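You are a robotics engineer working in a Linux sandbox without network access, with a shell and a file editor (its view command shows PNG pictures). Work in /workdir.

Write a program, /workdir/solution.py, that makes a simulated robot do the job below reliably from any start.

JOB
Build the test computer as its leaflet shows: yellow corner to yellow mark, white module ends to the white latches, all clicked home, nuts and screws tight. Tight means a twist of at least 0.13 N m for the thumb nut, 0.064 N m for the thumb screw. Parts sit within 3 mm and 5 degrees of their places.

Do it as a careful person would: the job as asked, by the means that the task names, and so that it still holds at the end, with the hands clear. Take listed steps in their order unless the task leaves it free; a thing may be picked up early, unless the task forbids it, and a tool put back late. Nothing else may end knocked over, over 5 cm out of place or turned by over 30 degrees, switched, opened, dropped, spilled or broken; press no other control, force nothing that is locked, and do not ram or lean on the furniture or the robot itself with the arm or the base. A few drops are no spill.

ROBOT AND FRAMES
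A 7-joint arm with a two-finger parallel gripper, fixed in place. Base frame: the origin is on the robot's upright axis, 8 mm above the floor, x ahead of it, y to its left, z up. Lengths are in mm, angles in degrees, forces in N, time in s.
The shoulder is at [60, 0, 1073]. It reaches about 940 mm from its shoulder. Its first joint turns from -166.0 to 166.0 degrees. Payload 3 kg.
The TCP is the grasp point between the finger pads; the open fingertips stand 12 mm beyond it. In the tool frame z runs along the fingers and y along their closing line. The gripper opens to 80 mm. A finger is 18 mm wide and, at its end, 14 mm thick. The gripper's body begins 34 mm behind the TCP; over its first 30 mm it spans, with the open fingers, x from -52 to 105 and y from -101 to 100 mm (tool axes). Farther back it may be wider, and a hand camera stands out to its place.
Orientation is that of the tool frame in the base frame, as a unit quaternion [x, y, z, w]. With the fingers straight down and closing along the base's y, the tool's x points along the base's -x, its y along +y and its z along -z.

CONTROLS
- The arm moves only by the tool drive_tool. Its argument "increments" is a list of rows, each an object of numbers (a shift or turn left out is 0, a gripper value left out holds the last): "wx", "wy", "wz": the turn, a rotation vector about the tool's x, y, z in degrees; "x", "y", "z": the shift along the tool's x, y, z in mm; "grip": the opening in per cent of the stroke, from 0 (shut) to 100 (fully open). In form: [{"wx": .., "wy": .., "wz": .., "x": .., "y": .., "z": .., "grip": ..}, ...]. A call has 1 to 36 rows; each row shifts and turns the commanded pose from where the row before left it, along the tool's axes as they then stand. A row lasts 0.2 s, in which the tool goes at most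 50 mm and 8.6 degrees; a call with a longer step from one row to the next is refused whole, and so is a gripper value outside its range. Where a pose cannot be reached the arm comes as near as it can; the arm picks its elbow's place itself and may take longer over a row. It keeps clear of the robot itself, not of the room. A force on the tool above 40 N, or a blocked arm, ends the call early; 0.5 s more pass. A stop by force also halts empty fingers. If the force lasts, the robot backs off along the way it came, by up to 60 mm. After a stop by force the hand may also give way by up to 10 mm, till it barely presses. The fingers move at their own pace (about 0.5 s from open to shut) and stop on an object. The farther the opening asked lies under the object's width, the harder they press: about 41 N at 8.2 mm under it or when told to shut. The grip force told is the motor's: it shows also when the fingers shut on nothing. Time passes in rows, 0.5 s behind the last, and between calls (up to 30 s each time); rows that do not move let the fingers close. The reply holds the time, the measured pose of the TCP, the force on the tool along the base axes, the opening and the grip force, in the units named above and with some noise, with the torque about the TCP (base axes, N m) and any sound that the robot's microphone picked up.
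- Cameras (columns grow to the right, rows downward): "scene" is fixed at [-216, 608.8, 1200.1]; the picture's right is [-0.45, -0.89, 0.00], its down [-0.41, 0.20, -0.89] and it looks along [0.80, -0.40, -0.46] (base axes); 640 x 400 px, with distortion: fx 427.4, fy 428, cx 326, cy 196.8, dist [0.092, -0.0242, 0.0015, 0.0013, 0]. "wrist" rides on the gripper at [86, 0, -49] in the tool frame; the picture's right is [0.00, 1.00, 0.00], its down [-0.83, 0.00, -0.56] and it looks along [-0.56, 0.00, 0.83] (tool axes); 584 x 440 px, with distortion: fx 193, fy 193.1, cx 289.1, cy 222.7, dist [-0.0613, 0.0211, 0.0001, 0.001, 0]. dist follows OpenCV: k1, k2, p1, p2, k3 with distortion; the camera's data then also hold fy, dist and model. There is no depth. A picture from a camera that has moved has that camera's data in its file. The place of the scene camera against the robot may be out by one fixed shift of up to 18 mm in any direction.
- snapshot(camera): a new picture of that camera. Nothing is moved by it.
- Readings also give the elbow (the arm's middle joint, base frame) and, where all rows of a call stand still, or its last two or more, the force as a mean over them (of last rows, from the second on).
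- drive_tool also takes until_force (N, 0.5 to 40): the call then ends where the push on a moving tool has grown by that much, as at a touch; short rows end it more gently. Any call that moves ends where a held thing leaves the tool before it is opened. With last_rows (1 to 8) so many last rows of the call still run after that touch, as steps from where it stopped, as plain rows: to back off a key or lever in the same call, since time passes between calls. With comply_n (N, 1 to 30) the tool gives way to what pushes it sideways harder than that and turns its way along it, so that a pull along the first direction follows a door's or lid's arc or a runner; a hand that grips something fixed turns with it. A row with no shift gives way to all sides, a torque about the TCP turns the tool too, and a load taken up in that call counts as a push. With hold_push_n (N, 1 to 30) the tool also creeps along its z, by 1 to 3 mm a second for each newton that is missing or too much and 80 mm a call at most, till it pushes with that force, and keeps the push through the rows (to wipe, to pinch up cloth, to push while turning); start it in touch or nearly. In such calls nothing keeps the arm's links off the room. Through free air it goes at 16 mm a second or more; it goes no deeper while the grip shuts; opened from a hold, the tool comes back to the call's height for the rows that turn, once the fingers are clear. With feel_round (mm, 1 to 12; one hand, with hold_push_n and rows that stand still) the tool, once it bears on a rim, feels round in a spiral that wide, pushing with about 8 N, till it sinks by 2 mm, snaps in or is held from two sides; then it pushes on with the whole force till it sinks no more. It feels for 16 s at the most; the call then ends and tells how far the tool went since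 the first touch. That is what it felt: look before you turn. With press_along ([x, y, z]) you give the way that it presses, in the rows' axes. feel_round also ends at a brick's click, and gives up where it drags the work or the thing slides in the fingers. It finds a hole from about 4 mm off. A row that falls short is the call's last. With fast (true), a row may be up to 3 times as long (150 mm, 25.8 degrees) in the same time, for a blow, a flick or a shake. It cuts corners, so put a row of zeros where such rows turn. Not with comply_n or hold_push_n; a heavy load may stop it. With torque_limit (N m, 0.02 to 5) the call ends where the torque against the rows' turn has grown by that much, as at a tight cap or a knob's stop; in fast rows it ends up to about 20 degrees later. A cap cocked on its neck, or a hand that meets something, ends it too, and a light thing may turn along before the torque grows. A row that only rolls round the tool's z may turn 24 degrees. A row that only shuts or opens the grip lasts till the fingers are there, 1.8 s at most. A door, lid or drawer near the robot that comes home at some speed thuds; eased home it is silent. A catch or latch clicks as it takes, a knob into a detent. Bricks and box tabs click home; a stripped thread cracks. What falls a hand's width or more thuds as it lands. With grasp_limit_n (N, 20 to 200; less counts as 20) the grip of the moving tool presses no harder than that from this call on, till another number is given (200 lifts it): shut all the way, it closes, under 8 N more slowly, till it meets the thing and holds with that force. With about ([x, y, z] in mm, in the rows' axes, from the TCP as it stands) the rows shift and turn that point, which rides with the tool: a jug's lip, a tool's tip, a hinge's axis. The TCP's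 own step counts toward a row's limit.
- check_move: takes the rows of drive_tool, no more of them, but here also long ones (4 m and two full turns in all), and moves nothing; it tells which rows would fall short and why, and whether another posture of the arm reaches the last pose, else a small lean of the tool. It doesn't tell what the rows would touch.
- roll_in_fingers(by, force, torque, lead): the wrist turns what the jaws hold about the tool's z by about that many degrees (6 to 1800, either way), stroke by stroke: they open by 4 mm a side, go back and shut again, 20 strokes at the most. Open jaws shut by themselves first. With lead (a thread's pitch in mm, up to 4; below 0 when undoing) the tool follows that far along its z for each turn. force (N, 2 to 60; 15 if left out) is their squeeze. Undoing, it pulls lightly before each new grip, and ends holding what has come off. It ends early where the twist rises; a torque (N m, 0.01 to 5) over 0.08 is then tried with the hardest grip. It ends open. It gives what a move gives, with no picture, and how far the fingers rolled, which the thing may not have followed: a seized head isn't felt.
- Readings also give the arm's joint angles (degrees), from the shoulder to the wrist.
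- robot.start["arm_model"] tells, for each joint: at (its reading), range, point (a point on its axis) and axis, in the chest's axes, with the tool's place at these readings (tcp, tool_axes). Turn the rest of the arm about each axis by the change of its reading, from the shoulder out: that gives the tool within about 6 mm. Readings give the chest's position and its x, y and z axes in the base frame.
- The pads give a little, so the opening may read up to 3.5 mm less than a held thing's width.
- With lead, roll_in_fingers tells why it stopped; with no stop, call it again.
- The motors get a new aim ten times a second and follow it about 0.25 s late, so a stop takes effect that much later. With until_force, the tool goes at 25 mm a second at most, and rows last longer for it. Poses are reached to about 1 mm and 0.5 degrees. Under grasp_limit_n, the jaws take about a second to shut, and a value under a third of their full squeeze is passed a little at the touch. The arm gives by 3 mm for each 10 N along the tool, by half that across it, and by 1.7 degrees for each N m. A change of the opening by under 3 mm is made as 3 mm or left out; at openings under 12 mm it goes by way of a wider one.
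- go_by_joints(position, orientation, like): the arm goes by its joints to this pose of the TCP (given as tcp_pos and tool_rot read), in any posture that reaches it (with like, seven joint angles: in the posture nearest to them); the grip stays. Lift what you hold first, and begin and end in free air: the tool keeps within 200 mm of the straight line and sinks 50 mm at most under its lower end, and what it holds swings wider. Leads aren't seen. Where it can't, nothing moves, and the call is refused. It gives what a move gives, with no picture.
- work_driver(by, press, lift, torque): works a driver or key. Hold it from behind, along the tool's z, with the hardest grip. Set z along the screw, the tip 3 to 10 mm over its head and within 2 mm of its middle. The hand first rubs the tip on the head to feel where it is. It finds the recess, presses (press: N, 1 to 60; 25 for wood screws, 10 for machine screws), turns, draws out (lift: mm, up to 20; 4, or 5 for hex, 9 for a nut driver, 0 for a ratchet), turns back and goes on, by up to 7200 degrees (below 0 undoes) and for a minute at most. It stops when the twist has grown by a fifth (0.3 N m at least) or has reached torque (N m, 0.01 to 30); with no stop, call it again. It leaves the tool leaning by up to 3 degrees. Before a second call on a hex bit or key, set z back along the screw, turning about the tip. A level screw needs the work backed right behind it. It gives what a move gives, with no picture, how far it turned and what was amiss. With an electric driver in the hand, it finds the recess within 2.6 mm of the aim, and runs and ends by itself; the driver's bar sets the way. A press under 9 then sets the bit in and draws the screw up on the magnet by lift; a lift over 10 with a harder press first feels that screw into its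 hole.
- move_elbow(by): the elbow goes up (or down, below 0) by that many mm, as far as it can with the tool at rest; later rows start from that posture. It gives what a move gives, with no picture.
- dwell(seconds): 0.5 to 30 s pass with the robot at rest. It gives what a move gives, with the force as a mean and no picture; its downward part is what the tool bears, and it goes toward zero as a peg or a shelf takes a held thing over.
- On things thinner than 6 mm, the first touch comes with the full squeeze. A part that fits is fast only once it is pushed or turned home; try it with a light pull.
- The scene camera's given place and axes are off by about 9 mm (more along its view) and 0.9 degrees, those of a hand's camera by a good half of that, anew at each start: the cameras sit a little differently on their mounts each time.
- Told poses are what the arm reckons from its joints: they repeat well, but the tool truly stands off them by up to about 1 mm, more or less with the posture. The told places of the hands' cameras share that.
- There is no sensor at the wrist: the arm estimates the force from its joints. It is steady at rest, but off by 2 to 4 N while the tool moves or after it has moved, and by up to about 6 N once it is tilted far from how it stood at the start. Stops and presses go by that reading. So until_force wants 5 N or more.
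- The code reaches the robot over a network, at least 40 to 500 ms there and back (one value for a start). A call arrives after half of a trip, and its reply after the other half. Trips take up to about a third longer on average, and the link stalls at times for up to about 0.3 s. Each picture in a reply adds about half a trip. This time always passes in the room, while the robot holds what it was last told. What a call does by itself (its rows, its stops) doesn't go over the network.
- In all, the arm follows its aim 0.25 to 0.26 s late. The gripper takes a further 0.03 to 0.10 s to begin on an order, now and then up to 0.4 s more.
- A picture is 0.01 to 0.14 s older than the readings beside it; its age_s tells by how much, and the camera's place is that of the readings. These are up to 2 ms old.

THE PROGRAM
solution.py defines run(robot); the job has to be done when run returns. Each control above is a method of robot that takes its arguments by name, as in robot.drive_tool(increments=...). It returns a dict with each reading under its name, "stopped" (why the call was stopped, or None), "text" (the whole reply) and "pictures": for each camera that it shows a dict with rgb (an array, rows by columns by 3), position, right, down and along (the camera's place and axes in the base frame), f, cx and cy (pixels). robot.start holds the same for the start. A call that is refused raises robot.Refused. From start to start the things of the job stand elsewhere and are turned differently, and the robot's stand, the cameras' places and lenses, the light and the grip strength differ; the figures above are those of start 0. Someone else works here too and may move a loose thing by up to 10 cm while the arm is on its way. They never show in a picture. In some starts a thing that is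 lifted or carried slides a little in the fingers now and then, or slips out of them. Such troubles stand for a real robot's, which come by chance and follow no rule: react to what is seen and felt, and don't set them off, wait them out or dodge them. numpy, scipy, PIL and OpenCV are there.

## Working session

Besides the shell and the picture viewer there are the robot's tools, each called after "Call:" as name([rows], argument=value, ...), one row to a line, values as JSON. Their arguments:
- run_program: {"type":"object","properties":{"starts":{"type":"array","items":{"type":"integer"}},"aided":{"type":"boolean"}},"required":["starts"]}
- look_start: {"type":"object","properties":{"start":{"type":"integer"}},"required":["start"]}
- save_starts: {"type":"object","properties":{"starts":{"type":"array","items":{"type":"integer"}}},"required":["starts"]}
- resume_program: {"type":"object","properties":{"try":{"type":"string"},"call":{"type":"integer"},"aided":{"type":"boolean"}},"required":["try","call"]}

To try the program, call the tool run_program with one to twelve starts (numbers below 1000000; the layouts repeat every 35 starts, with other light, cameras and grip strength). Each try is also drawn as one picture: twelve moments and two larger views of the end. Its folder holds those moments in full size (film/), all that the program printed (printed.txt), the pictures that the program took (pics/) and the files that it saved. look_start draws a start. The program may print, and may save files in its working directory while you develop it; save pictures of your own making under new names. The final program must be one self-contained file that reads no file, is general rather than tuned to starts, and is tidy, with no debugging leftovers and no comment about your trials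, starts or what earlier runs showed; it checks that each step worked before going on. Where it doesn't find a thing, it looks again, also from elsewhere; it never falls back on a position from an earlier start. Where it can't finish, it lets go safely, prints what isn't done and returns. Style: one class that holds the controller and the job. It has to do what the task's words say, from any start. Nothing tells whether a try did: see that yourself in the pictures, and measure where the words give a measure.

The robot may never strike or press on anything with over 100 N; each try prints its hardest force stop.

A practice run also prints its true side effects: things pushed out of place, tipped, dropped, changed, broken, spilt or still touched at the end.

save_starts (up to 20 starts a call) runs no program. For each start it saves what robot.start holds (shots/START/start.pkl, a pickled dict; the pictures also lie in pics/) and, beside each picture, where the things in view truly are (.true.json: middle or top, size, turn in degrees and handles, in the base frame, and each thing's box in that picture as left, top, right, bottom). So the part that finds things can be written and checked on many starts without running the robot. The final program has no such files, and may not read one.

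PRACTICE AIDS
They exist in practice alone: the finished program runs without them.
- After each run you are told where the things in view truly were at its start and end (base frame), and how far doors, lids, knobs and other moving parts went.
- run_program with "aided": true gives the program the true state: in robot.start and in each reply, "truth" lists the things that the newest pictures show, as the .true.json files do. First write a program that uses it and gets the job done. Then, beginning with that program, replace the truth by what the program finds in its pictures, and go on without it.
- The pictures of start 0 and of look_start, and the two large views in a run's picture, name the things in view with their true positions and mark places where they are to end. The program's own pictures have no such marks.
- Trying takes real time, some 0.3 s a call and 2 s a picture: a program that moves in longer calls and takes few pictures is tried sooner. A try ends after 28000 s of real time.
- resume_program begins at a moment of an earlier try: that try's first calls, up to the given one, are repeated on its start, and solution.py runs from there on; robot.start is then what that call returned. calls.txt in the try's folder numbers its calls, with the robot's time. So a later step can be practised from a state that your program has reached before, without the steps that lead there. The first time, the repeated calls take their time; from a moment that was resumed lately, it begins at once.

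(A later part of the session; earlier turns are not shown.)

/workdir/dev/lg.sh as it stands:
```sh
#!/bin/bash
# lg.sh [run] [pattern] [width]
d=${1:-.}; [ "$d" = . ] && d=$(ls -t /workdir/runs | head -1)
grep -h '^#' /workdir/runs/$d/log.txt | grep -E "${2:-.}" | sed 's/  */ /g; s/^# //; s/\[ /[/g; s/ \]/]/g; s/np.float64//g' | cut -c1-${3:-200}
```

```bash
cd /workdir; cat src/d_finding.py src/d_grips.py src/f_think.py
```

```text
# ---------------------------------------------------------------- finding things

def joined(members):
    """One shape from kinds and their offsets."""
    return make_shape([Record(**{**vars(solid), "low": solid.low + offset, "high": solid.high + offset})
                       for kind, offset in members for solid in SHAPES[kind].solids], 3)


GROUPS = {"modules in their tray": [("module tray", (0, 0, 0))] + [("memory module", (x, 0, 6)) for x in (-39, -13, 13, 39)],
          "processor on its stand": [("processor stand", (0, 0, 0)), ("processor", (0, 0, 13))],
          "stick in its stand": [("stick stand", (0, 0, 0)), ("boot stick", (0, 0, 5))]}
SHAPES.update({name: joined(members) for name, members in GROUPS.items()})


def resting(kind, *tilts):
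    """The poses in which a thing with these tilts touches a level at zero, under its middle."""
    frames = [tilt @ shift(*-SHAPES[kind].middle) for tilt in tilts or [np.eye(4)]]
    return [shift(z=-carry(frame, outline(SHAPES[kind]))[:, 2].min()) @ frame for frame in frames]


def traits(kind, paint, radius, usual, *tilts):
    """How a thing is found: as a spot of a paint and radius, in a resting pose, with about the usual merit."""
    return kind, Record(paint=paint, radius=radius, usual=usual, rests=resting(kind, *tilts))


UPRIGHT, ON_HEAD, FLAT = np.eye(4), turn(X, 180), (turn(Y, 90), turn(Y, -90))
CARD_TILTS = (UPRIGHT, *FLAT, turn(Y, 55), turn(Y, -55))
TRAITS = dict([
    traits("label feeder", "black", 35, 0.2), traits("modules in their tray", "blue", 35, 0.1),
    traits("stick in its stand", "orange", 6, 0.18), traits("cooler fan", "copper", 14, 0.3),
    traits("screw stand", "pink", 14, 0.45), traits("card rack", "pink", 35, 0.25),
    traits("graphics card", "red", 20, 0.16, *CARD_TILTS), traits("sound card", "yellow", 20, 0.19, *CARD_TILTS),
    traits("network card", "green", 18, 0.11, *CARD_TILTS), traits("processor on its stand", "any", 16, 0.08),
    traits("heat sink", "fins", 22, 0.13), traits("thumb nut", "yellow", 6, 0.18, FLAT[0], UPRIGHT, ON_HEAD),
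    traits("thumb screw", "nickel", 6, 0.17, FLAT[0]), traits("processor", "any", 16, 0.1),
    traits("memory module", "blue", 16, 0.15, UPRIGHT, *FLAT),
    traits("boot stick", "orange", 7, 0.18, turn(X, 90), turn(Y, 90), ON_HEAD)])
STOCK = ["label feeder", "modules in their tray", "stick in its stand", "cooler fan", "screw stand", "graphics card",
         "card rack", "sound card", "network card", "processor on its stand", "heat sink"] + 2 * ["thumb nut"] + 3 * ["thumb screw"]
NESTED = [{"card rack", kind} for kind in CARD_SLOTS] + [
    {"module tray", "memory module"}, {"stick stand", "boot stick"}, {"screw stand", "thumb screw"}]
STANDS = ["card rack", "module tray", "screw stand", "stick stand", "processor stand"]
LEVEL = (1e-3, 1e-3)


def sharpness(view, points):
    """How well a view shows these places on the bench: best from near and from straight above."""
    toward = view.eye[:3, 3] - points
    return (toward[..., 2] / norm(toward)) ** 3 * (200 / norm(toward)) ** 2


def best_views(views, kind, place, screens):
    count = 5 if kind in CARD_SLOTS else 3
    ring = place + np.array([Z / 2, X, -X, Y, -Y]) * (TRAITS[kind].radius + 6)
    worth = [sharpness(view, place) * np.mean(in_sight(view, ring, screens)) ** 2 for view in views]
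    return [views[k] for k in np.argsort(worth)[::-1][:count] if worth[k] > 0.08 * max(worth)]


def spots(views, kind, grid, screens):
    """Places of a level grid (3 mm wide) where the views show a thing's paint and none of the screens."""
    trait = TRAITS[kind]
    points = grid.reshape(-1, 3) + Z * carry(trait.rests[0], SHAPES[kind].middle)[2] * 1.3
    weights, values = np.zeros((2, len(views), len(points)), np.float32)
    for view, weight, value in zip(views, weights, values):
        sharp = sharpness(view, points)
        index = np.flatnonzero(sharp > 0.03)
        pixels = project(view, points[index])
        weight[index] = sharp[index] ** (0.3 if kind in CARD_SLOTS else 1) * (free_range(view, pixels) > 500)
        value[index] = showing(colours(view, pixels), trait.paint)
    hot = np.sum(weights * values, 0) > 0.1 * np.sum(weights, 0)
    for view, weight in zip(views, weights):
        index = np.flatnonzero(hot & (weight > 0))
        weight[index] *= in_sight(view, points[index], screens, 3.0, 0.5)
    votes = (hot * np.sum(weights * values, 0) / (np.sum(weights, 0) + 0.08)).reshape(grid.shape[:2])
    votes, around = (cv2.GaussianBlur(votes, (0, 0), trait.radius / share) for share in (4.5, 1.5))
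    votes -= around * (trait.paint in ("nickel", "any"))
    peaks = np.flatnonzero((votes == ndimage.maximum_filter(votes, 2 * (trait.radius // 3) + 5)) & (votes > 0.08))
    return points[peaks[np.argsort(-votes.ravel()[peaks])]]


def surroundings(views, shape, frame, paint, screens):
    """The share of a band round a shape's outline that shows a paint; on other things it counts half."""
    values = []
    for view in views:
        middle = carry(frame, shape.middle)
        facing = pose(axes_from(middle - view.eye[:3, 3], view.eye[:3, 0]), middle)
        points = carry(frame, outline(shape))
        ways = carry(facing, [(np.cos(angle), np.sin(angle), 0) for angle in np.arange(24) * np.pi / 12]) - middle
        corners = points[np.argmax(points @ ways.T, axis=0)] + 9 * ways
        band = np.vstack([corners + share * (np.roll(corners, 1, axis=0) - corners) for share in (0, 0.25, 0.5, 0.75)])
        band = band[free_range(view, project(view, band)) > 500]
        bare = in_sight(view, band, screens, 3.0, -90.0)
        values.append(showing(colours(view, project(view, band)), paint) * np.where(bare, 1, 0.5))
    return np.sum(np.concatenate(values)) / (sum(map(len, values)) + 10)


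def telling_views(views, shape, frame, screens):
    """The views that show most of a shape, the best first."""
    worth = []
    for view in views:
        toward = view.eye[:3, 3] - carry(frame, shape.middle)
        worth.append(exposed(view, shape, frame[None], screens)[1].sum() * toward[2] / norm(toward) ** 3)
    return [views[k] for k in np.argsort(worth)[::-1] if worth[k] > 0.12 * max(max(worth), 1e-9)]


def judge(views, kind, frame, doubt, screens, reaches=(5, 3, 2, 1.5)):
    """Fits a thing from a guessed pose; a merit of about 1 tells that its edges and paints then agree."""
    shape, trait = SHAPES[kind], TRAITS[kind]
    views = telling_views(views, shape, frame, screens)[:7]
    if not views:
        return Record(frame=frame, merit=0.0)
    frame, score = fit_shape(views[:4], shape, frame, doubt, reaches=reaches, screens=screens)
    share = agreement(views, shape, frame[None], screens)[1][0]
    spill = surroundings(views[:3], shape, frame, trait.paint, screens)
    return Record(frame=frame, merit=score * ((0.5 + share / 2) * (1 - spill)) ** 2 / trait.usual)


def leeway(kind, askew=False):
    """How far a resting thing may be from a guessed pose."""
    size = SHAPES[kind].size.max()
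    if kind in CARD_SLOTS or kind == "memory module":
        return spread((8, 8, 3), (6, 6, 8))
    return spread(size / 10, 8) if askew else spread((size / 14, size / 14, 0.4), (*LEVEL, 8))


def twins(kind, frame):
    """Poses in which a thing looks much the same."""
    flips, middle = [], SHAPES[kind].middle
    if kind in CARD_SLOTS:
        flips, middle = [turn(axis, 180) for axis in (X, Y, Z)], (SHAPES[kind].low[0] + SHAPES[kind].high[0]) / 2
    elif "processor" in kind:
        flips = [turn(Z, angle) for angle in (90, 180, 270)]
    elif kind in ("heat sink", "cooler fan"):
        flips = [turn(Z, 90)] + [shift(*5 * way) for way in (X, -X, Y, -Y)]
    elif "module" in kind:
        flips = [turn(Z, 180)]
    return [frame @ shift(*middle) @ flip @ shift(*-middle) for flip in flips]


def identify(views, kind, place, level, doubt, screens):
    """The best pose for a thing that rests on a level near a place."""
    size, span = SHAPES[kind].size.max(), TRAITS[kind].radius // 17
    offsets = list(itertools.product(np.arange(-span, span + 1) * 21, repeat=2))
    found, chosen = [], best_views(views, kind, place, screens)
    for rest in TRAITS[kind].rests:
        turned = [turn(Z, yaw) @ rest for yaw in range(0, 360, 15)]
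        guesses = [shift(place[0] + x, place[1] + y, level + 5 * (doubt[2] > 1)) @ each
                   for each in turned for x, y in offsets]
        found += search_shape(chosen, SHAPES[kind], guesses, doubt, keep=7 if size < 30 else 3)
    found = [judge(views, kind, each.frame, doubt, screens) for each in sorted(found, key=lambda each: -each.share)[:7 if size < 30 else 5]]
    best = max(found, key=lambda each: each.merit)
    if best.merit > 0.15:
        found += [judge(views, kind, frame, doubt, screens, (8, 5, 3, 2, 1.5))
                  for frame in [best.frame] + twins(kind, best.frame)]
    return max(found, key=lambda each: each.merit)
# ---------------------------------------------------------------- grips

TIP, FINGER_WIDTH, HOVER = 12.0, 18.0, 38.0
FIT, MOVE = "fit", "move"
AROUND = [turn(Z, yaw)[:3, 0] for yaw in range(0, 180, 30)]
LEANS = (0, -15, 15, -30, 30, -45, 45)


def pinches(use, point, closing, along, width, beyond, leans=(0,), spare=14.0, cost=0.0):
    """Grips on a point of a thing, from both sides, whose fingertips end a little beyond that point.

    Each lean turns the tool about the closing line. use tells whether the part can be fitted so, or only moved.
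    """
    grips = []
    for lean, roll in itertools.product(leans, (0, 180)):
        slope, side = np.tan(np.radians(abs(lean))), np.copysign(1, lean)
        chord = min(beyond * (slope + 1 / (slope + 1e-9)), FINGER_WIDTH * np.hypot(1, slope))
        tool = (pose(axes_from(along, np.cross(closing, along)), point)
                @ shift(side * (beyond * slope - chord / 2), 0, beyond) @ turn(Y, lean)
                @ shift(side * FINGER_WIDTH / 2, 0, -TIP) @ turn(Z, roll))
        grips.append(Record(use=use, tool=tool, hold=tool, width=width, opening=min(width + spare, 80.0), cost=cost))
    return grips


def card_grips(kind):
    """A card is fitted by its faces; lying, it is moved by its edges, its tab or its bracket."""
    top = SHAPES[kind].high[0, 2]
    middle, width, upper = (-5.95, 13.5, 56.8) if kind == "graphics card" else (0.0, 1.6, top)
    grips = [grip for depth, spare, cost in ((8, 12, 0), (5.5, 12, 25), (5.5, 6, 40))
             for grip in pinches(FIT, (middle, 0, upper - depth), X, -Z, width, depth, (0, -15, 15), spare, cost)]
    for grip in grips:
        grip.cost += 40 * (grip.tool[1, 0] > 0) + 200 * abs(grip.tool[1, 2])
    for along in (X, -X):
        for y, (beyond, spare, cost) in itertools.product((20, 32, 0, 54, -20), ((7, 14, 0), (3.2, 14, 15), (2.2, 7, 50))):
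            foot = 7.0 * (y > 42)
            grips += pinches(MOVE, (0, y, (foot + top) / 2), Z, along, top - foot, beyond, LEANS[:5], spare,
                             cost + abs(y - 20))
        grips += pinches(MOVE, (0, -36, top / 2), Z, along, top, 1.7, LEANS, 8, 160)
        grips += pinches(MOVE, (0, 90, 68.25), Z, along, 1.5, 5, LEANS, 10, 70)
        grips += pinches(MOVE, (-6 * along[0], 77.75, 53), Y, along, 1.5, 4, LEANS[:5], 8, 110)
    return grips


def sink_grips():
    """Far out, the heat sink is taken with the hand askew; it squares up between the fingers as it is lifted."""
    grips = pinches(FIT, (0, 0, 27), Y, -Z, 56, 8, spare=10)
    for (x, z), skew in itertools.product(((0, 26), (-15, 28), (15, 28), (-29, 30), (29, 30)), (0, -7, 7, -13, 13)):
        for grip in pinches(MOVE, (x, 0, z), Y, -Z, 56, 36 - z, LEANS, 16, 3 * abs(x) + 8 * abs(skew)):
            grip.tool = grip.tool @ turn(X, skew)
            grips.append(grip)
    return grips + [grip for y in (-44, 44) for grip in pinches(MOVE, (0, y, 5.2), X, -Z, 21.5, 4.2, LEANS, cost=150)]


def module_grips():
    grips = [grip for lean in LEANS[:5]
             for grip in pinches(FIT, (0, 0, 34), X, -Z, 6, 3.8 + abs(lean) / 6, (lean,), 6, 3 * abs(lean))]
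    return grips + [grip for along, y in itertools.product((X, -X), (0, -25, 25, -50, 50))
                    for grip in pinches(MOVE, (0, y, 19), Z, along, 38, 2.3, LEANS[:5], cost=abs(y))]


def stick_grips():
    grips = pinches(FIT, (0, 0, 36), Y, -Z, 8.4, 8, spare=10) + pinches(FIT, (0, 0, 36), X, -Z, 17.3, 8, cost=20)
    for side, (closing, along, width, beyond) in itertools.product((-1, 1), ((X, Y, 17.3, 3.4), (Y, X, 8.4, 7.3))):
        grips += pinches(FIT, (0, 0, 33), closing, side * along, width, beyond, (-49, 49), cost=20)
        grips += pinches(MOVE, (0, 0, 28), closing, side * along, width, beyond, LEANS)
    return grips


def knob_grips(kind, head, middle):
    """Grips on a thumb nut or screw: from above, aslant so that it can be set upright, and any that move it."""
    length, beyond = SHAPES[kind].size[2], head / 2 - 1.2
    grips = [grip for closing in AROUND for grip in pinches(FIT, (0, 0, middle), closing, -Z, head, length - middle - 1.5)]
    grips += pinches(FIT, (0, 0, middle), Y, X, head, beyond, (49, 44))
    for angle, (spare, cost) in itertools.product((0, -20, 20, -35, 35, -55, 55, -72, 72, 90), ((14, 0), (6, 60))):
        closing, centre = turn(X, angle)[:3, 1], Z * (middle if abs(angle) < 45 else length / 2)
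        points = outline(SHAPES[kind]) - centre
        span = points[np.abs(points @ np.cross(closing, X)) < FINGER_WIDTH / 2] @ closing
        grips += pinches(MOVE, centre + closing * (span.max() + span.min()) / 2, closing, X, np.ptp(span), beyond,
                         (0, -14, 14, -26, 26, -37, 37, -48, 48, -58, 58), spare, cost + {0: 0, 90: 20}.get(angle, 70))
    for grip in [grip for grip in grips if grip.use == MOVE and 0.6 < grip.tool[0, 2] < 0.85 and grip.opening > grip.width + 10]:
        short = shift(*-5.5 * unit(grip.tool[:3, 2] * (0, 1, 1))) @ grip.tool
        grips.append(Record(**{**vars(grip), "tool": short, "hold": short, "cost": grip.cost + 150}))
    return grips


GRIPS = {
    "processor": [grip for closing in (X, Y) for beyond, cost in ((2.2, 0), (1.2, 30))
                  for grip in pinches(FIT, (0, 0, 1.5), closing, -Z, 37.5, beyond, spare=9, cost=cost)],
    "heat sink": sink_grips(),
    "cooler fan": [grip for closing, width in ((X, 60), (Y, 50)) for use, leans in ((FIT, (0,)), (MOVE, LEANS[1:]))
                   for grip in pinches(use, (0, 0, 9), closing, -Z, width, 6, leans, 10)],
    "memory module": module_grips(),
    "boot stick": stick_grips(),
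    "thumb nut": knob_grips("thumb nut", 17.7, 23),
    "thumb screw": knob_grips("thumb screw", 13.5, 19.2),
    **{kind: card_grips(kind) for kind in CARD_SLOTS},
}
GRIPS = {kind: [grip for grip in sorted(grips, key=lambda grip: grip.cost)
                if gap(SHAPES[kind], np.eye(4), hand_shape(grip.opening), grip.tool, 1.0) > 0.3]
         for kind, grips in GRIPS.items()}


def lying(kind, tilt):
    """The pose in which a card or module lies on one of its sides."""
    frames = resting(kind, *(tilt @ turn(Z, pitch) for pitch in np.arange(-4, 4.1, 0.2)))
    return min(frames, key=lambda frame: carry(frame, SHAPES[kind].middle)[2])


def overhanging(kind):
    """Poses, from the bench's front edge, in which a card or module lies with just a grip's depth over it."""
    grip = max((grip for grip in GRIPS[kind] if grip.use == FIT), key=lambda grip: grip.tool[2, 3])
    tips = carry(grip.tool, [(side * FINGER_WIDTH / 2, 0, TIP) for side in (-1, 1)])
    frames = []
    for flat, skew in itertools.product([lying(kind, tilt) for tilt in FLAT], (0, -12, 12, -24, 24)):
        frame = turn(Z, skew - 90 - heading(flat[:, 2])) @ flat
        frame = shift(-carry(frame, tips)[:, 0].mean(), -carry(frame, tips)[:, 1].max() - 3) @ frame
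        if frame[1, 1] > -0.01:
            frames.append(frame)
    return frames


# How a part goes in. Heights over its seat: to come in at, at which it meets it and at which it stops;
# then the push in N, the half length of a slot, and the turn after which it fits again.
ENTRIES = {kind: Record(**dict(zip(("high", "mouth", "stop", "push", "half", "symmetry"), values))) for kind, values in {
    "processor": (25, 2.0, 0, 5, 0, 360), "heat sink": (36, 17, 0, 6, 0, 180), "cooler fan": (25, 5, 0, 32, 0, 180),
    "memory module": (45, 7, 0, 32, 66.5, 360), "boot stick": (35, 11.2, 0, 32, 0, 180),
    "thumb nut": (40, 14.5, 5.7, 5, 0, 20), "thumb screw": (40, 7.3, 4.8, 4, 0, 20),
    **{kind: (75, 7, 0.5, 32, 42, 360) for kind in CARD_SLOTS}}.items()}

# How a thread is done up: the height of the hand over the seat, the jaws' opening, the turn in one go,
# and the twists in N m that it must and that it should get.
THREADS = {"thumb nut": Record(height=35.5, opening=24, stroke=56, twists=(0.145, 0.175)),
           "thumb screw": Record(height=27.5, opening=24, stroke=900, twists=(0.085, 0.11))}

# The leaflet's steps; the parts within one step may be fitted in any order.
STEPS = [{"processor": SOCKET}, {"heat sink": SINK_SEAT}, *({"thumb nut": (x, y, 14.3)} for x, y in STUDS),
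         {"cooler fan": FAN_SEAT}, *({"memory module": slot} for slot in MODULE_SLOTS), CARD_SLOTS,
         *({"thumb screw": (x, y, 64.7)} for x, y in SCREW_HOLES), {"boot stick": PORT}]
    # ------------------------------------------------------------ planning

    def strain(self, thing, frame, grip):
        """How awkward it is to have a thing in a grip at a pose; infinite if it cannot be done."""
        tool, hand = frame @ grip.tool, hand_shape(grip.opening)
        scrape = max(0.0, 0.3 - self.off_bench(carry(tool, outline(hand))))
        if scrape > 2:
            return np.inf
        mates = [each for each in self.things if each is thing or (
            grip.use == FIT and each.kind == thing.kind == "memory module")]
        room = 10.0
        for back in (0, 15, HOVER):
            room = self.room(hand, tool @ shift(z=-back), room, mates)
            if room < 0.4:
                return np.inf
        if not all(self.reachable(each) for each in (tool, tool @ shift(z=-HOVER), shift(z=60) @ tool)):
            return np.inf
        return (grip.cost + self.posture(tool).strain + 40 * (1 + tool[2, 2]) + 100 / max(room, 1.0) + 40 * scrape
                + 60 * sum(each is grip for each in thing.failed))

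    def best_move(self, thing, grips, goals):
        """The easiest way to one of the goals in one of the grips; both come with what they cost elsewhere."""
        best = Record(cost=np.inf)
        pairs = sorted(itertools.product(grips, goals), key=lambda pair: pair[0][0] + pair[1][0])
        for (first, grip), (last, goal) in pairs:
            if first + last + 25 >= best.cost:
                break
            cost = first + last + self.strain(thing, goal, grip)
            if cost < best.cost:
                best = Record(cost=cost, thing=thing, grip=grip, goal=goal, final=False)
        return best

    def picks(self, thing, frame):
        """The grips in which a thing can be taken from a pose, with their costs; the plainest grips first."""
        priced = ((self.strain(thing, frame, grip), grip) for grip in GRIPS[thing.kind])
        return (each for each in priced if each[0] < np.inf)

    def open_places(self, thing, count):
        """Places on the bench with room all round, well within reach."""
        flat = np.array([(x, y, 0) for x in range(-450, 481, 15) for y in range(30, 400, 15)])
        grid = carry(self.edge, flat)
        room = np.min([distance_to(other.shape, carry(inverse(other.frame), grid + 5 * Z))
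                       for other in self.things if other is not thing and other.frame is not None], axis=0)
        size = thing.shape.size.max()
        worth = (np.minimum(room, 60 + size / 3) + np.minimum(flat[:, 1], 45 + size / 3)
                 - np.abs(norm((grid - self.shoulder)[:, :2]) - 520) / 6)
        for _ in range(count):
            place = grid[np.argmax(worth)]
            worth[norm(grid - place) < 70] = -np.inf
            yield place

    def stopovers(self, thing):
        """Poses in which a thing can be laid down on its way."""
        rests, frames = TRAITS[thing.kind].rests[:2 if thing.kind == "thumb nut" else 1], []
        if ENTRIES[thing.kind].half:
            rests = [lying(thing.kind, tilt) for tilt in FLAT]
            frames = [self.edge @ shift(x) @ frame for frame in overhanging(thing.kind) for x in range(-510, 481, 30)]
        for place, rest, yaw in itertools.product(self.open_places(thing, 8 // len(rests)), rests, range(0, 360, 20)):
            frame = shift(*place) @ turn(Z, yaw) @ rest
            if carry(inverse(self.edge) @ frame, outline(thing.shape))[:, 1].min() > 15:
                frames.append(frame)
        return [frame for frame in frames if self.room(thing.shape, frame, 15.0, [thing]) > 10]

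    def plan(self, thing, seats):
        """The next move of a thing: to one of its seats, else to a stopover that leads there; or None."""
        loose = [other for other in self.things if other.kind in GRIPS and not other.fitted and other is not thing]
        picks = list(itertools.islice(self.picks(thing, thing.frame), 30))
        if not picks or any(gap(thing.shape, seats[0] @ shift(z=height), other.shape, other.frame, 2.0) < 1
                            for other in loose if other.frame is not None for height in (0, 10, 25)):
            return None
        goals, grips = [(0.0, seat) for seat in seats], [grip for grip in GRIPS[thing.kind] if grip.use == FIT]
        move = self.best_move(thing, [pick for pick in picks if pick[1].use == FIT], goals)
        move.final = True
        for _ in range(2):
            if move.cost < np.inf:
                break
            onward = [(self.best_move(thing, [(0.0, grip)], goals).cost, grip) for grip in grips]
            goals = [(self.best_move(thing, onward, [(0.0, frame)]).cost, frame) for frame in self.stopovers(thing)]
            move = self.best_move(thing, picks, goals)
            grips = GRIPS[thing.kind][:60]
        return move if move.cost < np.inf else None

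    def pushing_pose(self, thing, way, length):
        """The best tool pose from which a fingertip can push a thing along the bench, or None."""
        points = carry(thing.frame, outline(thing.shape))
        middle = np.r_[points.mean(0)[:2], max(points[:, 2].min(), self.bench)]
        behind = middle + way * min((points - middle)[np.abs((points - middle) @ np.cross(Z, way)) < 12] @ way)
        best = Record(cost=np.inf)
        for (opening, tilt), lean, yaw in itertools.product(
                ((4, 0), (80, -14), (80, 14), (80, -30), (80, 30)), (0, -15, 15, -35, 35, -50, 50), range(0, 360, 15)):
            cost = abs(tilt) + abs(lean) + 30 * abs(np.sin(np.radians(2 * yaw)))
            if cost + 20 >= best.cost:
                continue
            hand, tool = hand_shape(opening), turn(Z, heading(way) + yaw) @ DOWNWARD @ turn(Y, lean) @ turn(X, tilt)
            corners = carry(tool, outline(hand))
            tips = corners[corners[:, 2] < corners[:, 2].min() + 8]
            tool[:3, 3] = behind - np.r_[tips.mean(0)[:2], tips[:, 2].min() - 0.3]
            tool[:3, 3] -= way * (max((tips - tips.mean(0)) @ way) + 6)
            tools = [shift(*way * length * share) @ tool for share in (0, 1, 0.5)]
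            tools += [shift(z=height) @ each for each in tools[:2] for height in (20, HOVER)]
            if all(self.clearance(each, opening, 4.0, [thing]) > 0 and self.room(hand, each, 4.0, [thing]) > 3
                   and self.reachable(each) for each in tools) and all(
                       gap(hand, shift(z=height) @ tool, thing.shape, thing.frame, 2.0) > 1 for height in (0, 10, 20)):
                best = min(best, Record(cost=cost + self.posture(tool).strain, thing=thing, tool=tool, opening=opening,
                                        push=way * length, grip=None), key=lambda each: each.cost)
        return best if best.cost < np.inf else None

    def plan_shove(self, thing):
        """A push that brings a thing toward a place where it can be gripped well, or None."""
        ways = [turn(Z, yaw)[:3, :3] @ self.edge[:3, 0] for yaw in range(0, 360, 15)]
        ways.sort(key=lambda way: way @ (thing.frame[:3, 3] - self.shoulder))
        needed = self.room(thing.shape, thing.frame, 4.0, [thing]) - 1.5
        for distance in range(15, 226, 15):
            for way in list(ways):
                frame = shift(*way * distance) @ thing.frame
                if (self.room(thing.shape, frame, 4.0, [thing]) < needed
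                        or carry(inverse(self.edge) @ frame, thing.shape.middle)[1] < 25):
                    ways = [each for each in ways if each is not way]
                elif distance % 45 == 0 and len(list(itertools.islice(self.picks(thing, frame), 4))) == 4:
                    shove = self.pushing_pose(thing, way, min(distance + 6, 70))
                    if shove:
                        return shove
                    ways = [each for each in ways if each is not way]
        return None
```

Call:
run_program(starts=[8,6], aided=true)

```text
start 8: the program ran to its end; ended at 2232 s after 1425 calls; force stops 0; side effects: none; picture: runs/028_start8/film.png
truly, at the start (base frame, mm): processor middle [505.0, 161.0, 751.0], turned -7.0 degrees; heat sink middle [819.0, 277.0, 756.0], turned -7.0 degrees; thumb nut middle [595.0, 54.0, 744.0], turned -156.0 degrees; thumb nut middle [427.0, 190.0, 744.0], turned -8.0 degrees; cooler fan middle [695.0, 153.0, 743.0], turned -17.0 degrees; long memory module middle [591.0, 276.0, 760.0], turned -31.0 degrees; long memory module middle [613.0, 263.0, 760.0], turned -31.0 degrees; long memory module middle [635.0, 249.0, 760.0], turned -31.0 degrees; long memory module middle [657.0, 236.0, 760.0], turned -31.0 degrees; graphics card middle [271.0, 678.0, 776.0], turned -30.0 degrees; network card middle [237.0, 710.0, 776.0], turned -30.0 degrees; sound card middle [196.0, 728.0, 776.0], turned -30.0 degrees; thumb screw middle [38.0, 556.0, 742.0], turned -159.0 degrees; thumb screw middle [93.0, 590.0, 742.0], turned -67.0 degrees; thumb screw middle [256.0, 537.0, 742.0], turned 179.0 degrees; boot stick middle [622.0, 99.0, 763.0], turned -34.0 degrees
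truly, at the end (base frame, mm): heat sink middle [449.0, 360.0, 786.0], turned -34.0 degrees; thumb nut middle [419.0, 319.0, 786.0], turned -85.0 degrees; thumb nut middle [478.0, 405.0, 788.0], turned -114.0 degrees; cooler fan middle [448.0, 360.0, 809.0], turned -35.0 degrees; long memory module middle [591.0, 276.0, 760.0], turned -31.0 degrees; long memory module middle [398.0, 397.0, 780.0], turned -34.0 degrees; long memory module middle [635.0, 249.0, 760.0], turned -31.0 degrees; long memory module middle [658.0, 236.0, 760.0], turned -31.0 degrees; graphics card middle [271.0, 678.0, 776.0], turned -30.0 degrees; network card middle [237.0, 710.0, 776.0], turned -30.0 degrees; sound card middle [196.0, 728.0, 776.0], turned -30.0 degrees; thumb screw middle [38.0, 556.0, 742.0], turned -159.0 degrees; thumb screw middle [93.0, 590.0, 742.0], turned -67.0 degrees; thumb screw middle [256.0, 537.0, 742.0], turned 179.0 degrees; boot stick middle [622.0, 99.0, 763.0], turned -34.0 degrees; memory holder middle [624.0, 256.0, 742.0], turned -31.0 degrees
Trying again: the cooler fan is not on its seat
Not finished (too many tries with the memory module). Still to be fitted: memory module, memory module, memory module, sound card, network card, graphics card, thumb screw, thumb screw, thumb screw, boot stick.

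start 6: the program ran to its end; ended at 1527 s after 769 calls; force stops 0; side effects: none; picture: runs/028_start6/film.png
truly, at the start (base frame, mm): processor middle [543.0, 33.0, 748.0], turned -65.0 degrees; heat sink middle [777.0, 16.0, 753.0], turned -129.0 degrees; thumb nut middle [777.0, 240.0, 741.0], turned 81.0 degrees; thumb nut middle [879.0, 141.0, 741.0], turned 47.0 degrees; cooler fan middle [684.0, -63.0, 740.0], turned 51.0 degrees; long memory module middle [635.0, 183.0, 757.0], turned -47.0 degrees; long memory module middle [653.0, 164.0, 757.0], turned -47.0 degrees; long memory module middle [671.0, 145.0, 757.0], turned -47.0 degrees; long memory module middle [689.0, 126.0, 757.0], turned -47.0 degrees; graphics card middle [345.0, 559.0, 773.0], turned -53.0 degrees; network card middle [115.0, 355.0, 738.0], turned 153.0 degrees; sound card middle [296.0, 634.0, 773.0], turned -53.0 degrees; thumb screw middle [231.0, 449.0, 739.0], turned -14.0 degrees; thumb screw middle [282.0, 425.0, 739.0], turned -145.0 degrees; thumb screw middle [124.0, 540.0, 739.0], turned -83.0 degrees; boot stick middle [626.0, 4.0, 760.0], turned -16.0 degrees
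truly, at the end (base frame, mm): heat sink middle [486.0, 245.0, 783.0], turned -41.0 degrees; thumb nut middle [520.0, 285.0, 785.0], turned -94.0 degrees; thumb nut middle [452.0, 207.0, 783.0], turned -73.0 degrees; cooler fan middle [485.0, 244.0, 806.0], turned 139.0 degrees; long memory module middle [635.0, 183.0, 757.0], turned -46.0 degrees; long memory module middle [653.0, 164.0, 757.0], turned -46.0 degrees; long memory module middle [439.0, 287.0, 777.0], turned -41.0 degrees; long memory module middle [689.0, 126.0, 757.0], turned -46.0 degrees; graphics card middle [345.0, 559.0, 773.0], turned -53.0 degrees; network card middle [115.0, 355.0, 738.0], turned 153.0 degrees; sound card middle [296.0, 634.0, 773.0], turned -53.0 degrees; thumb screw middle [231.0, 449.0, 739.0], turned -14.0 degrees; thumb screw middle [282.0, 425.0, 739.0], turned -145.0 degrees; thumb screw middle [124.0, 540.0, 739.0], turned -83.0 degrees; boot stick middle [626.0, 4.0, 760.0], turned -16.0 degrees; memory holder middle [662.0, 154.0, 739.0], turned -46.0 degrees
Trying again: stopped in row 6: the force on the tool changed by as much as was asked; the commanded pose now lies on the row's line, as far along as the tool got
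Trying again: the cooler fan is not on its seat
Trying again: the cooler fan is not on its seat
Not finished (the memory module cannot be reached). Still to be fitted: memory module, memory module, memory module, sound card, network card, graphics card, thumb screw, thumb screw, thumb screw, boot stick.
```

```bash
cd /workdir; dev/lg.sh 028_start8 '' 170 | grep -v -E 'press|rolled' | head -150
```

```text
24 t=27 scene 0.5 [-8.9 29.4 -0.1] ypr [-0.6 -0.1 0.9]
69 t=71 close processor 2.93 [214.1 -138.6 -8.9] ypr [27.1 0. 0.]
69 t=71 PLAN processor fit 45 [0. 0. 11.3] ypr [-90. 0. 180.] -> [55. -5. 4.] ypr [0. 0. 0.]
72 t=75 hover processor 2.54 2.93 [-0.2 -0.9 0.4] ERR [-0.3 0.3 -0.8] yaw -7.0 tilt 0 z [748.0, 753.0]
74 t=79 closed 36.5 want 37.5 31.5 [0.1, 0.2, 0.2]
77 t=82 in hand processor 36.5 [((0.37), '-0.1 -0.2 0.1d'), ((0.37), '0.0 -0.3 0.1d')] ERR [-0.1 0.1 -0.3] yaw -7.0 tilt 0 z [809.0, 813.0]
80 t=84 in hand processor 36.5 [((0.36), '0.1 -0.0 -0.1d'), ((0.36), '0.2 -0.0 -0.2d')] ERR [0.4 0.4 0.4] yaw -34.0 tilt 0 z [786.0, 791.0]
80 t=84 base 0.41 [-0.16 0.12 0.52]
82 t=87 CHECKPOINT over processor
83 t=87 in hand processor 36.5 [((0.37), '0.3 0.0 -0.4d'), ((0.37), '0.3 0.0 -0.5d')] ERR [0.2 -0.3 0.2] yaw -34.0 tilt 0 z [769.0, 774.0]
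83 t=87 base 0.35 [-0.3 -0.21 0.41]
84 t=90 peg 0 0 [0.1 0.5 -0.5] ypr [0.2 0.1 0.3] F [0.1, -1.28, 3.46] T [0.04, 0.03, 0.04] op 36.5 {}
85 t=91 eased [-0. 0.4 -0.5] ypr [0.2 0.1 0.3] F [-0.15, -0.75, 1.45] T [0.05, -0.02, 0.03] op 36.5 {}
96 t=100 INSPECT processor 1.13 [-0.2 0.2 0.1] ypr [0. 0.1 -0.2] ERR [-0.4 -0.7 0.] yaw -34.0 tilt 0 z [761.0, 765.0]
97 t=102 CHECKPOINT move done
106 t=114 close heat sink 2.32 [408.6 133.8 -21.8] ypr [-153.3 -0. -0.]
106 t=114 PLAN heat sink move 82 [1.1 0. 29.9] ypr [180. -15. 180.] -> [450. -119.8 -21.6] ypr [-45.7 0. -0.]
109 t=123 hover heat sink 2.24 2.32 [-0.1 0.2 0.2] ERR [-0. -0.1 -0.4] yaw -7.0 tilt 0 z [735.0, 776.0]
111 t=127 closed 56.0 want 56 30.8 [-1.7, 0.0, 1.7]
114 t=130 in hand heat sink 56.0 [((0.46), '0.1 -0.1 0.1d'), ((0.46), '0.1 -0.2 0.1d')] ERR [0.1 -0.3 -0.2] yaw -7.0 tilt 0 z [796.0, 837.0]
118 t=139 in hand heat sink 56.0 [((0.44), '0.0 -0.0 0.1d'), ((0.44), '0.0 -0.1 0.1d')] ERR [0. 0.3 -0.1] yaw 100.0 tilt 0 z [775.0, 817.0]
126 t=151 CHECKPOINT move done
135 t=162 close heat sink 1.78 [450.3 -119.8 -21.5] ypr [-45.8 0. -0.2]
135 t=162 PLAN heat sink fit 58 [0. 0. 31.] ypr [180. 0. 180.] -> [55. -5. 8.4] ypr [180. 0. 0.]
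138 t=165 hover heat sink 1.55 1.78 [-0. 0.2 -0.1] ERR [-0.4 -0.3 -0.] yaw 100.0 tilt 0 z [735.0, 776.0]
140 t=168 closed 55.7 want 56 31.2 [-1.6, 0.2, -1.7]
143 t=172 in hand heat sink 55.7 [((0.47), '-0.1 0.1 -0.0d'), ((0.47), '-0.1 0.1 -0.0d')] ERR [-0.3 0.2 -0.] yaw 100.0 tilt 0 z [796.0, 837.0]
147 t=181 in hand heat sink 55.7 [((0.52), '0.2 -0.0 -0.1d'), ((0.52), '0.2 -0.0 -0.1d')] ERR [-0.1 -0.4 -0.8] yaw -35.0 tilt 0 z [801.0, 842.0]
147 t=181 base 0.38 [0.25 -0.09 0.01]
149 t=183 CHECKPOINT over heat sink
150 t=183 in hand heat sink 55.7 [((0.52), '0.1 -0.0 0.1d'), ((0.52), '0.1 -0.0 0.1d')] ERR [-0.2 -0.6 -0.2] yaw -35.0 tilt 0 z [789.0, 830.0]
150 t=183 base 0.34 [0.26 0.26 0.05]
151 t=186 peg 0 0 [0.1 -0.5 13.6] ypr [-0.2 0. -0.3] F [-0.72, -0.23, -2.86] T [0.15, -0.16, 0.08] op 55.7 {}
159 t=196 eased [-0.8 -1.3 -0.] ypr [-0.2 0. -0.3] F [-2.02, 1.03, -3.41] T [-0.06, -0.13, 0.02] op 55.7 {}
170 t=207 INSPECT heat sink 1.88 [-0.4 -1.3 -0.1] ypr [-0.4 -0.3 -0.2] ERR [-1.4 -0.6 -0.3] yaw -35.0 tilt 0 z [765.0, 806.0]
171 t=209 CHECKPOINT move done
180 t=217 close thumb nut 1.76 [341.2 -188.7 -13.] ypr [161.5 90. 103.5]
180 t=217 PLAN thumb nut move 127 [-6.2 0. 21.5] ypr [0. 76. 0.] -> [-360.1 -151.5 -12.8] ypr [162.7 90. -11.5]
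183 t=223 hover thumb nut 1.24 1.76 [0.1 0.1 0.4] ERR [0.3 0.3 -0.1] yaw -156.0 tilt 90 z [735.0, 753.0]
185 t=227 closed 16.8 want 17.6 30.8 [0.4, 0.0, -0.6]
188 t=230 in hand thumb nut 16.8 [((0.36), '-0.0 -0.2 0.0d'), ((0.37), '-0.7 2.1 4.9d')] ERR [0.1 -0.6 -0.8] yaw 120.0 tilt 90 z [795.0, 814.0]
191 t=236 in hand thumb nut 16.8 [((0.3), '0.2 -0.1 -0.1d'), ((0.32), '0.6 1.6 5.1d')] ERR [0.5 -0.2 -0.2] yaw -94.0 tilt 90 z [775.0, 793.0]
199 t=247 CHECKPOINT move done
208 t=254 close thumb nut 1.12 [-360.2 -152. -12.7] ypr [162.6 89.9 -12.]
208 t=254 PLAN thumb nut fit 92 [-7. 0. 25.1] ypr [180. 41. 180.] -> [55. -57. 14.3] ypr [120. 0. 0.]
211 t=260 hover thumb nut 2.43 1.12 [0.8 0.1 -0.2] ERR [0.2 -0.6 0.1] yaw -130.0 tilt 90 z [733.0, 755.0]
213 t=263 closed 16.8 want 17.7 31.4 [0.8, 1.5, -0.4]
216 t=266 in hand thumb nut 16.8 [((0.44), '-0.0 0.4 0.0d'), ((0.52), '-1.8 1.1 3.8d')] ERR [0.1 0. -0.4] yaw -130.0 tilt 90 z [793.0, 815.0]
219 t=271 in hand thumb nut 16.8 [((0.5), '-0.0 0.1 -0.1d'), ((0.5), '-0.5 0.4 -0.1d')] ERR [-0.4 1.8 -0.8] yaw -110.0 tilt 4 z [811.0, 842.0]
219 t=271 base 0.43 [0.53 0.02 0.14]
221 t=274 CHECKPOINT over thumb nut
222 t=274 in hand thumb nut 16.8 [((0.47), '-0.0 0.0 -0.1d'), ((0.46), '1.3 -0.7 -1.9d')] ERR [0.3 1.1 0.] yaw -110.0 tilt 4 z [791.0, 823.0]
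222 t=274 base 0.35 [0.29 0.01 0.4]
223 t=276 peg 0 0 [-0.1 0.3 11.] ypr [-0.1 -0.1 -0.] F [-0.88, -1.74, -0.6] T [0.12, 0.01, -0.01] op 16.8 {}
229 t=284 eased [1.4 0.1 5.3] ypr [-0.1 -0.1 -0.] F [0.28, -1.14, 0.32] T [0.11, -0.01, 0.16] op 16.5 {}
234 t=292 CHECKPOINT round thumb nut
336 t=688 INSPECT thumb nut 1.03 [0. -0.1 -1.1] ypr [0. -0.2 -0.7] ERR [0.3 -0.6 0.1] yaw -87.0 tilt 0 z [771.0, 801.0]
337 t=690 CHECKPOINT move done
346 t=697 close thumb nut 1.59 [147.5 -151.7 -13.1] ypr [168.6 90. -38.1]
346 t=697 PLAN thumb nut move 209 [-4.4 0. 15.] ypr [90. 0. 90.] -> [-360.1 -151.5 -12.8] ypr [162.7 90. -11.5]
349 t=703 hover thumb nut 2.32 1.59 [0.6 -0.5 -0.1] ERR [0.5 0.1 -0.2] yaw -8.0 tilt 90 z [735.0, 753.0]
351 t=707 closed 29.6 want 30.0 31.0 [0.4, 1.1, 0.0]
354 t=710 in hand thumb nut 29.6 [((0.48), '-0.3 -0.6 -0.0d'), ((0.5), '-0.6 -0.5 -0.3d')] ERR [0.1 0.4 0.2] yaw 160.0 tilt 90 z [795.0, 813.0]
357 t=715 in hand thumb nut 29.6 [((0.59), '0.0 0.2 0.0d'), ((0.61), '-0.1 0.3 -0.0d')] ERR [0.5 -0.6 -0.2] yaw -58.0 tilt 90 z [775.0, 793.0]
365 t=726 CHECKPOINT move done
374 t=734 close thumb nut 1.12 [-359.8 -152.9 -12.8] ypr [169.4 89.7 -5.]
374 t=734 PLAN thumb nut fit 66 [-7. 0. 25.1] ypr [180. 41. 180.] -> [55. 47. 14.3] ypr [-80. 0. 0.]
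377 t=739 hover thumb nut 2.35 1.12 [0.7 0.1 -0.4] ERR [0.1 -0.5 0.1] yaw -130.0 tilt 90 z [733.0, 755.0]
379 t=743 closed 16.8 want 17.7 31.5 [0.4, 1.5, 0.6]
382 t=746 in hand thumb nut 16.8 [((0.45), '-0.1 0.2 0.0d'), ((0.51), '-0.7 0.5 1.3d')] ERR [0.3 -0.1 -0.4] yaw -130.0 tilt 90 z [793.0, 815.0]
385 t=752 in hand thumb nut 16.8 [((0.38), '-0.2 -0.1 -0.1d'), ((0.45), '-1.9 1.2 0.1d')] ERR [-0.4 -1.3 -0.1] yaw 50.0 tilt 1 z [811.0, 841.0]
385 t=752 base 0.33 [0.07 -0.02 0.35]
387 t=755 CHECKPOINT over thumb nut
388 t=755 in hand thumb nut 16.8 [((0.46), '0.5 0.0 0.2d'), ((0.49), '0.9 -0.4 1.0d')] ERR [-1.5 -2.6 -0.4] yaw 50.0 tilt 1 z [792.0, 822.0]
388 t=755 base 0.39 [0.06 -0.07 0.61]
389 t=757 peg 0 0 [-0. -0.2 15.] ypr [-0.2 -0.3 0.] F [-2.86, -1.53, 9.58] T [-0.18, 0.01, 0.08] op 16.8 {}
391 t=760 peg -1 0 [-1.3 0.6 15.] ypr [-0.3 -0.4 -0.1] F [-2.04, -1.78, 10.64] T [-0.21, 0.09, -0.07] op 16.8 {}
393 t=764 peg 0 -1 [0. -0.5 14.9] ypr [-0.2 -0.3 0.] F [-1.98, -2.34, 9.8] T [-0.13, -0.02, -0.05] op 16.8 {}
395 t=767 peg 0 1 [-0. 1. 15.1] ypr [-0.2 -0.4 -0.1] F [-1.88, -2.68, 9.62] T [-0.01, 0.21, -0.06] op 16.8 {}
397 t=771 peg 1 0 [1.9 -0.1 10.7] ypr [-0.2 -0.2 0.] F [0.38, -1.65, 1.81] T [0.07, 0.11, -0.14] op 16.8 {}
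402 t=777 eased [2.5 -0.1 4.9] ypr [-0.2 -0.2 -0.1] F [0.82, 0.69, 0.71] T [0.12, 0.13, -0.17] op 16.8 {}
407 t=788 CHECKPOINT round thumb nut
477 t=1063 INSPECT thumb nut 1.72 [-0. 0.3 1.] ypr [0. 0.3 0.2] ERR [-0.1 -0.7 -1.9] yaw -114.0 tilt 0 z [773.0, 803.0]
478 t=1064 CHECKPOINT move done
487 t=1075 close cooler fan 1.54 [376.3 -38.2 -22.2] ypr [-162.9 -0. -0.]
487 t=1075 PLAN cooler fan fit 54 [0. 0. 15.] ypr [90. 0. 180.] -> [55.4 -3.7 44.3] ypr [-0.4 0. 0.]
490 t=1080 hover cooler fan 1.69 1.54 [0.1 -0.4 -0.2] ERR [0.4 -0.1 -0.5] yaw -17.0 tilt 0 z [735.0, 751.0]
492 t=1084 closed 59.2 want 60 31.3 [0.0, -0.6, -1.3]
495 t=1087 in hand cooler fan 59.2 [((0.41), '-0.6 -0.4 -0.4d'), ((0.37), '-0.4 0.1 -1.7d')] ERR [0.5 0.7 -0.9] yaw -17.0 tilt 0 z [796.0, 812.0]
498 t=1093 in hand cooler fan 59.2 [((0.29), '0.1 -0.1 -0.0d'), ((0.28), '0.7 0.2 -1.2d')] ERR [-0.5 -0.6 -0.3] yaw 145.0 tilt 0 z [826.0, 842.0]
498 t=1093 base 0.34 [0.34 -0.2 -0.26]
500 t=1096 CHECKPOINT over cooler fan
501 t=1096 in hand cooler fan 59.2 [((0.27), '0.2 0.4 -1.0d'), ((0.29), '0.3 0.5 -1.4d')] ERR [-0.3 -0.8 -0.8] yaw 145.0 tilt 0 z [812.0, 828.0]
501 t=1096 base 0.32 [0.3 -0.59 -0.09]
502 t=1098 peg 0 0 [0. 0.7 4.3] ypr [-0.2 0.1 0.4] F [-1.73, -2.44, 5.68] T [0.29, 0.12, -0.01] op 59.2 {}
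504 t=1102 peg -1 0 [-0.8 0.7 4.5] ypr [-0.2 0.1 0.3] F [-1.34, -2.68, 7.03] T [0.12, -0.21, -0.11] op 59.2 {}
506 t=1105 peg 0 -1 [0.1 -0.1 4.3] ypr [-0.2 0.2 0.5] F [0.05, -1.57, 5.69] T [0.45, 0.07, -0.01] op 59.2 {}
508 t=1108 peg 0 1 [0.2 2.1 4.4] ypr [-0.2 0.1 0.4] F [-2.07, -1.89, 7.85] T [0.12, -0.32, -0.07] op 59.2 {}
510 t=1112 peg 1 0 [1.1 0.8 4.] ypr [-0.2 0. 0.3] F [-2.47, -0.95, 4.27] T [0.1, -0.35, -0.11] op 59.2 {}
512 t=1115 peg -1 -1 [-0.6 -0.5 4.] ypr [-0.2 0.1 0.2] F [0.27, -2.08, 3.97] T [0.09, 0.2, -0.08] op 59.2 {}
514 t=1119 peg -1 1 [-0.4 1.9 4.2] ypr [-0.3 0.1 0.4] F [-1.13, -3.13, 6.47] T [0.34, 0.08, 0.11] op 59.2 {}
516 t=1122 peg 1 -1 [1. -0.7 3.8] ypr [-0.3 0.2 0.2] F [-2.08, -2.97, 4.8] T [0.2, 0.08, 0.1] op 59.2 {}
518 t=1126 peg 1 1 [0.5 1.3 3.9] ypr [-0.2 0. 0.3] F [-0.32, -1.97, 3.5] T [0.24, -0.01, 0.07] op 59.2 {}
520 t=1130 peg -2 0 [-2.1 -0. 4.5] ypr [-0.2 0.5 -0.4] F [-1.45, -2.49, 6.38] T [0.12, 0.27, 0.1] op 59.2 {}
522 t=1133 peg 0 -2 [0.3 -2.6 2.3] ypr [-0.2 0.3 0.] F [-1.37, -2.44, 2.4] T [0.23, 0.09, 0.05] op 59.2 {}
526 t=1138 eased [-0. -2.6 -0.6] ypr [0.1 -0. -0.1] F [0.59, -1.31, -0.35] T [0.14, -0.04, 0.07] op 59.2 {}
537 t=1148 INSPECT cooler fan 1.1 [0.5 -2.8 0.2] ypr [0.3 0.6 0.7] ERR [1.7 2.2 -0.1] yaw 145.0 tilt 1 z [801.0, 818.0]
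537 t=1148 MISHAP the cooler fan is not on its seat 10 ['carry_out', 'inspect']
538 t=1150 CHECKPOINT move done
547 t=1156 close cooler fan 1.15 [56.1 -6.4 44.5] ypr [0. 0.4 1.2]
547 t=1156 PLAN cooler fan fit 70 [0. 0. 15.] ypr [-90. 0. 180.] -> [55.4 -3.7 44.3] ypr [179.6 -0. -0.]
550 t=1163 hover cooler fan 1.66 1.15 [-0.3 0.1 -1.] ERR [0.7 -0.6 0.1] yaw 145.0 tilt 1 z [801.0, 818.0]
552 t=1167 closed 59.4 want 60 30.9 [-0.4, -0.8, -1.4]
555 t=1170 in hand cooler fan 59.4 [((0.38), '-0.4 0.2 -0.3d'), ((0.38), '-0.5 0.3 -0.4d')] ERR [0.4 0.6 -0.3] yaw 145.0 tilt 1 z [861.0, 878.0]
558 t=1177 in hand cooler fan 59.4 [((0.28), '-0.0 0.1 0.1d'), ((0.27), '-0.5 0.5 -0.6d')] ERR [-0.6 -0.1 -0.9] yaw -35.0 tilt 1 z [825.0, 842.0]
558 t=1177 base 0.3 [-0.16 0.29 -0.29]
560 t=1179 CHECKPOINT over cooler fan
561 t=1179 in hand cooler fan 59.4 [((0.3), '0.2 0.4 -1.0d'), ((0.3), '0.1 0.5 -1.1d')] ERR [-0.3 -0.9 -0.6] yaw -35.0 tilt 1 z [812.0, 829.0]
561 t=1179 base 0.27 [-0.33 0.14 -0.13]
562 t=1182 peg 0 0 [-0.2 -0.2 4.3] ypr [-0. 0.4 -0.1] F [-2.04, -2.83, 6.49] T [0.03, -0.25, -0.06] op 59.4 {}
564 t=1185 peg -1 0 [-0.7 -0.4 4.4] ypr [-0. 0.4 -0.1] F [-2.05, -3.05, 5.77] T [0.1, -0.23, -0.14] op 59.4 {}
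566 t=1188 peg 0 -1 [-0.2 -1.1 4.4] ypr [-0. 0.4 -0.1] F [-1.16, -2.0, 6.16] T [-0.05, -0.14, -0.06] op 59.4 {}
568 t=1192 peg 0 1 [-0.5 0.6 4.3] ypr [-0. 0.4 -0.1] F [-2.47, -2.09, 4.73] T [0.07, -0.24, -0.03] op 59.4 {}
570 t=1195 peg 1 0 [0.8 0. 4.3] ypr [0.1 0.4 -0.1] F [-0.88, -1.72, 6.33] T [0.16, -0.14, -0.01] op 59.4 {}
572 t=1199 peg -1 -1 [-1.7 -1.4 4.2] ypr [-0. 0.4 -0.1] F [-2.3, -1.98, 5.1] T [0.06, -0.2, 0.01] op 59.4 {}
574 t=1202 peg -1 1 [-1.7 0.5 4.1] ypr [-0. 0.4 -0.1] F [-0.21, -1.09, 4.44] T [0.06, -0.28, -0.06] op 59.4 {}
576 t=1206 peg 1 -1 [0.5 -1.4 4.1] ypr [0.1 0.3 -0.1] F [-0.19, 1.32, 6.36] T [-0.14, -0.33, -0.06] op 59.4 {}
578 t=1210 peg 1 1 [0.5 0.5 4.] ypr [-0. 0.4 -0.1] F [-1.93, -1.45, 5.37] T [0.04, -0.27, -0.06] op 59.4 {}
580 t=1213 peg -2 0 [-1.4 -0.5 4.3] ypr [-0.3 0.2 -0.1] F [-2.91, -0.84, 6.34] T [-0.06, -0.18, 0.04] op 59.4 {}
582 t=1217 peg 0 -2 [-0.2 -2.7 4.3] ypr [-0.3 0.3 -0.4] F [-2.65, -1.86, 6.21] T [0.03, -0.46, -0.02] op 59.4 {}
584 t=1220 peg 0 2 [-0.1 2.7 2.7] ypr [-0. -0.2 -0.2] F [-1.07, -0.99, 1.39] T [0.1, -0.03, 0.19] op 59.4 {}
588 t=1226 eased [0.1 3. -0.6] ypr [-0. 0.1 0.1] F [-1.57, -0.35, 0.72] T [0.06, -0.28, 0.0] op 59.4 {}
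599 t=1236 INSPECT cooler fan 1.11 [-0.3 2.7 -0.1] ypr [-0.1 0.1 -0.2] ERR [1.7 2.2 -0.1] yaw -35.0 tilt 1 z [801.0, 818.0]
600 t=1237 CHECKPOINT move done
609 t=1248 close memory module 1.07 [247.4 6.1 -16.2] ypr [3.2 -1.6 -0.2]
609 t=1248 PLAN memory module fit 111 [0. 0. 42.2] ypr [-90. 0. 180.] -> [-7. -5. 3.] ypr [0. 0. 0.]
612 t=1250 hover memory module 3.71 1.07 [-0.2 -1.2 1.7] ERR [0.4 -0.6 -0.4] yaw -31.0 tilt 0 z [741.0, 779.0]
614 t=1254 closed 5.5 want 6 31.1 [-0.7, -0.2, -0.8]
617 t=1257 in hand memory module 5.5 [((0.42), '-0.1 -0.1 -0.1d'), ((0.42), '-0.2 -0.1 -0.2d')] ERR [0.4 -0.4 -1.] yaw -31.0 tilt 0 z [802.0, 840.0]
621 t=1260 in hand memory module 5.5 [((0.49), '0.1 -0.3 -0.1d'), ((0.49), '0.2 -0.6 -0.4d')] ERR [0.5 -0.4 -0.2] yaw -34.0 tilt 2 z [805.0, 844.0]
621 t=1260 base 0.41 [-0.07 0.1 -0.02]
623 t=1263 CHECKPOINT over memory module
625 t=1263 in hand memory module 5.5 [((0.48), '0.0 0.1 0.1d'), ((0.48), '-0.0 0.3 0.2d')] ERR [-0.1 -0.5 -0.3] yaw -34.0 tilt 2 z [773.0, 811.0]
625 t=1263 base 0.39 [-0.05 0.23 0.16]
627 t=1268 end back [0.2 -0.5 7.7] ypr [-0.1 -0.1 2.5] F [1.65, 4.17, -0.6] T [0.25, -0.26, 0.04] op 5.5 {}
628 t=1270 level [0. -0.7 5.5] ypr [0. 0.2 -0.] F [-1.3, -2.77, 6.36] T [0.08, -0.2, -0.05] op 5.5 {}
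632 t=1275 eased [0. 0.2 0.9] ypr [-0.1 0.2 0.2] F [-1.13, -1.07, -0.56] T [0.21, -0.31, -0.09] op 5.5 {}
643 t=1284 INSPECT memory module 3.11 [-0. 0. 0.9] ypr [-0.1 0.3 -0.2] ERR [-0.6 -0.7 -1.2] yaw -34.0 tilt 0 z [761.0, 800.0]
644 t=1285 CHECKPOINT move done
653 t=1292 close memory module 0.91 [274.1 7.1 -16.1] ypr [3.2 -2.5 -0.2]
```

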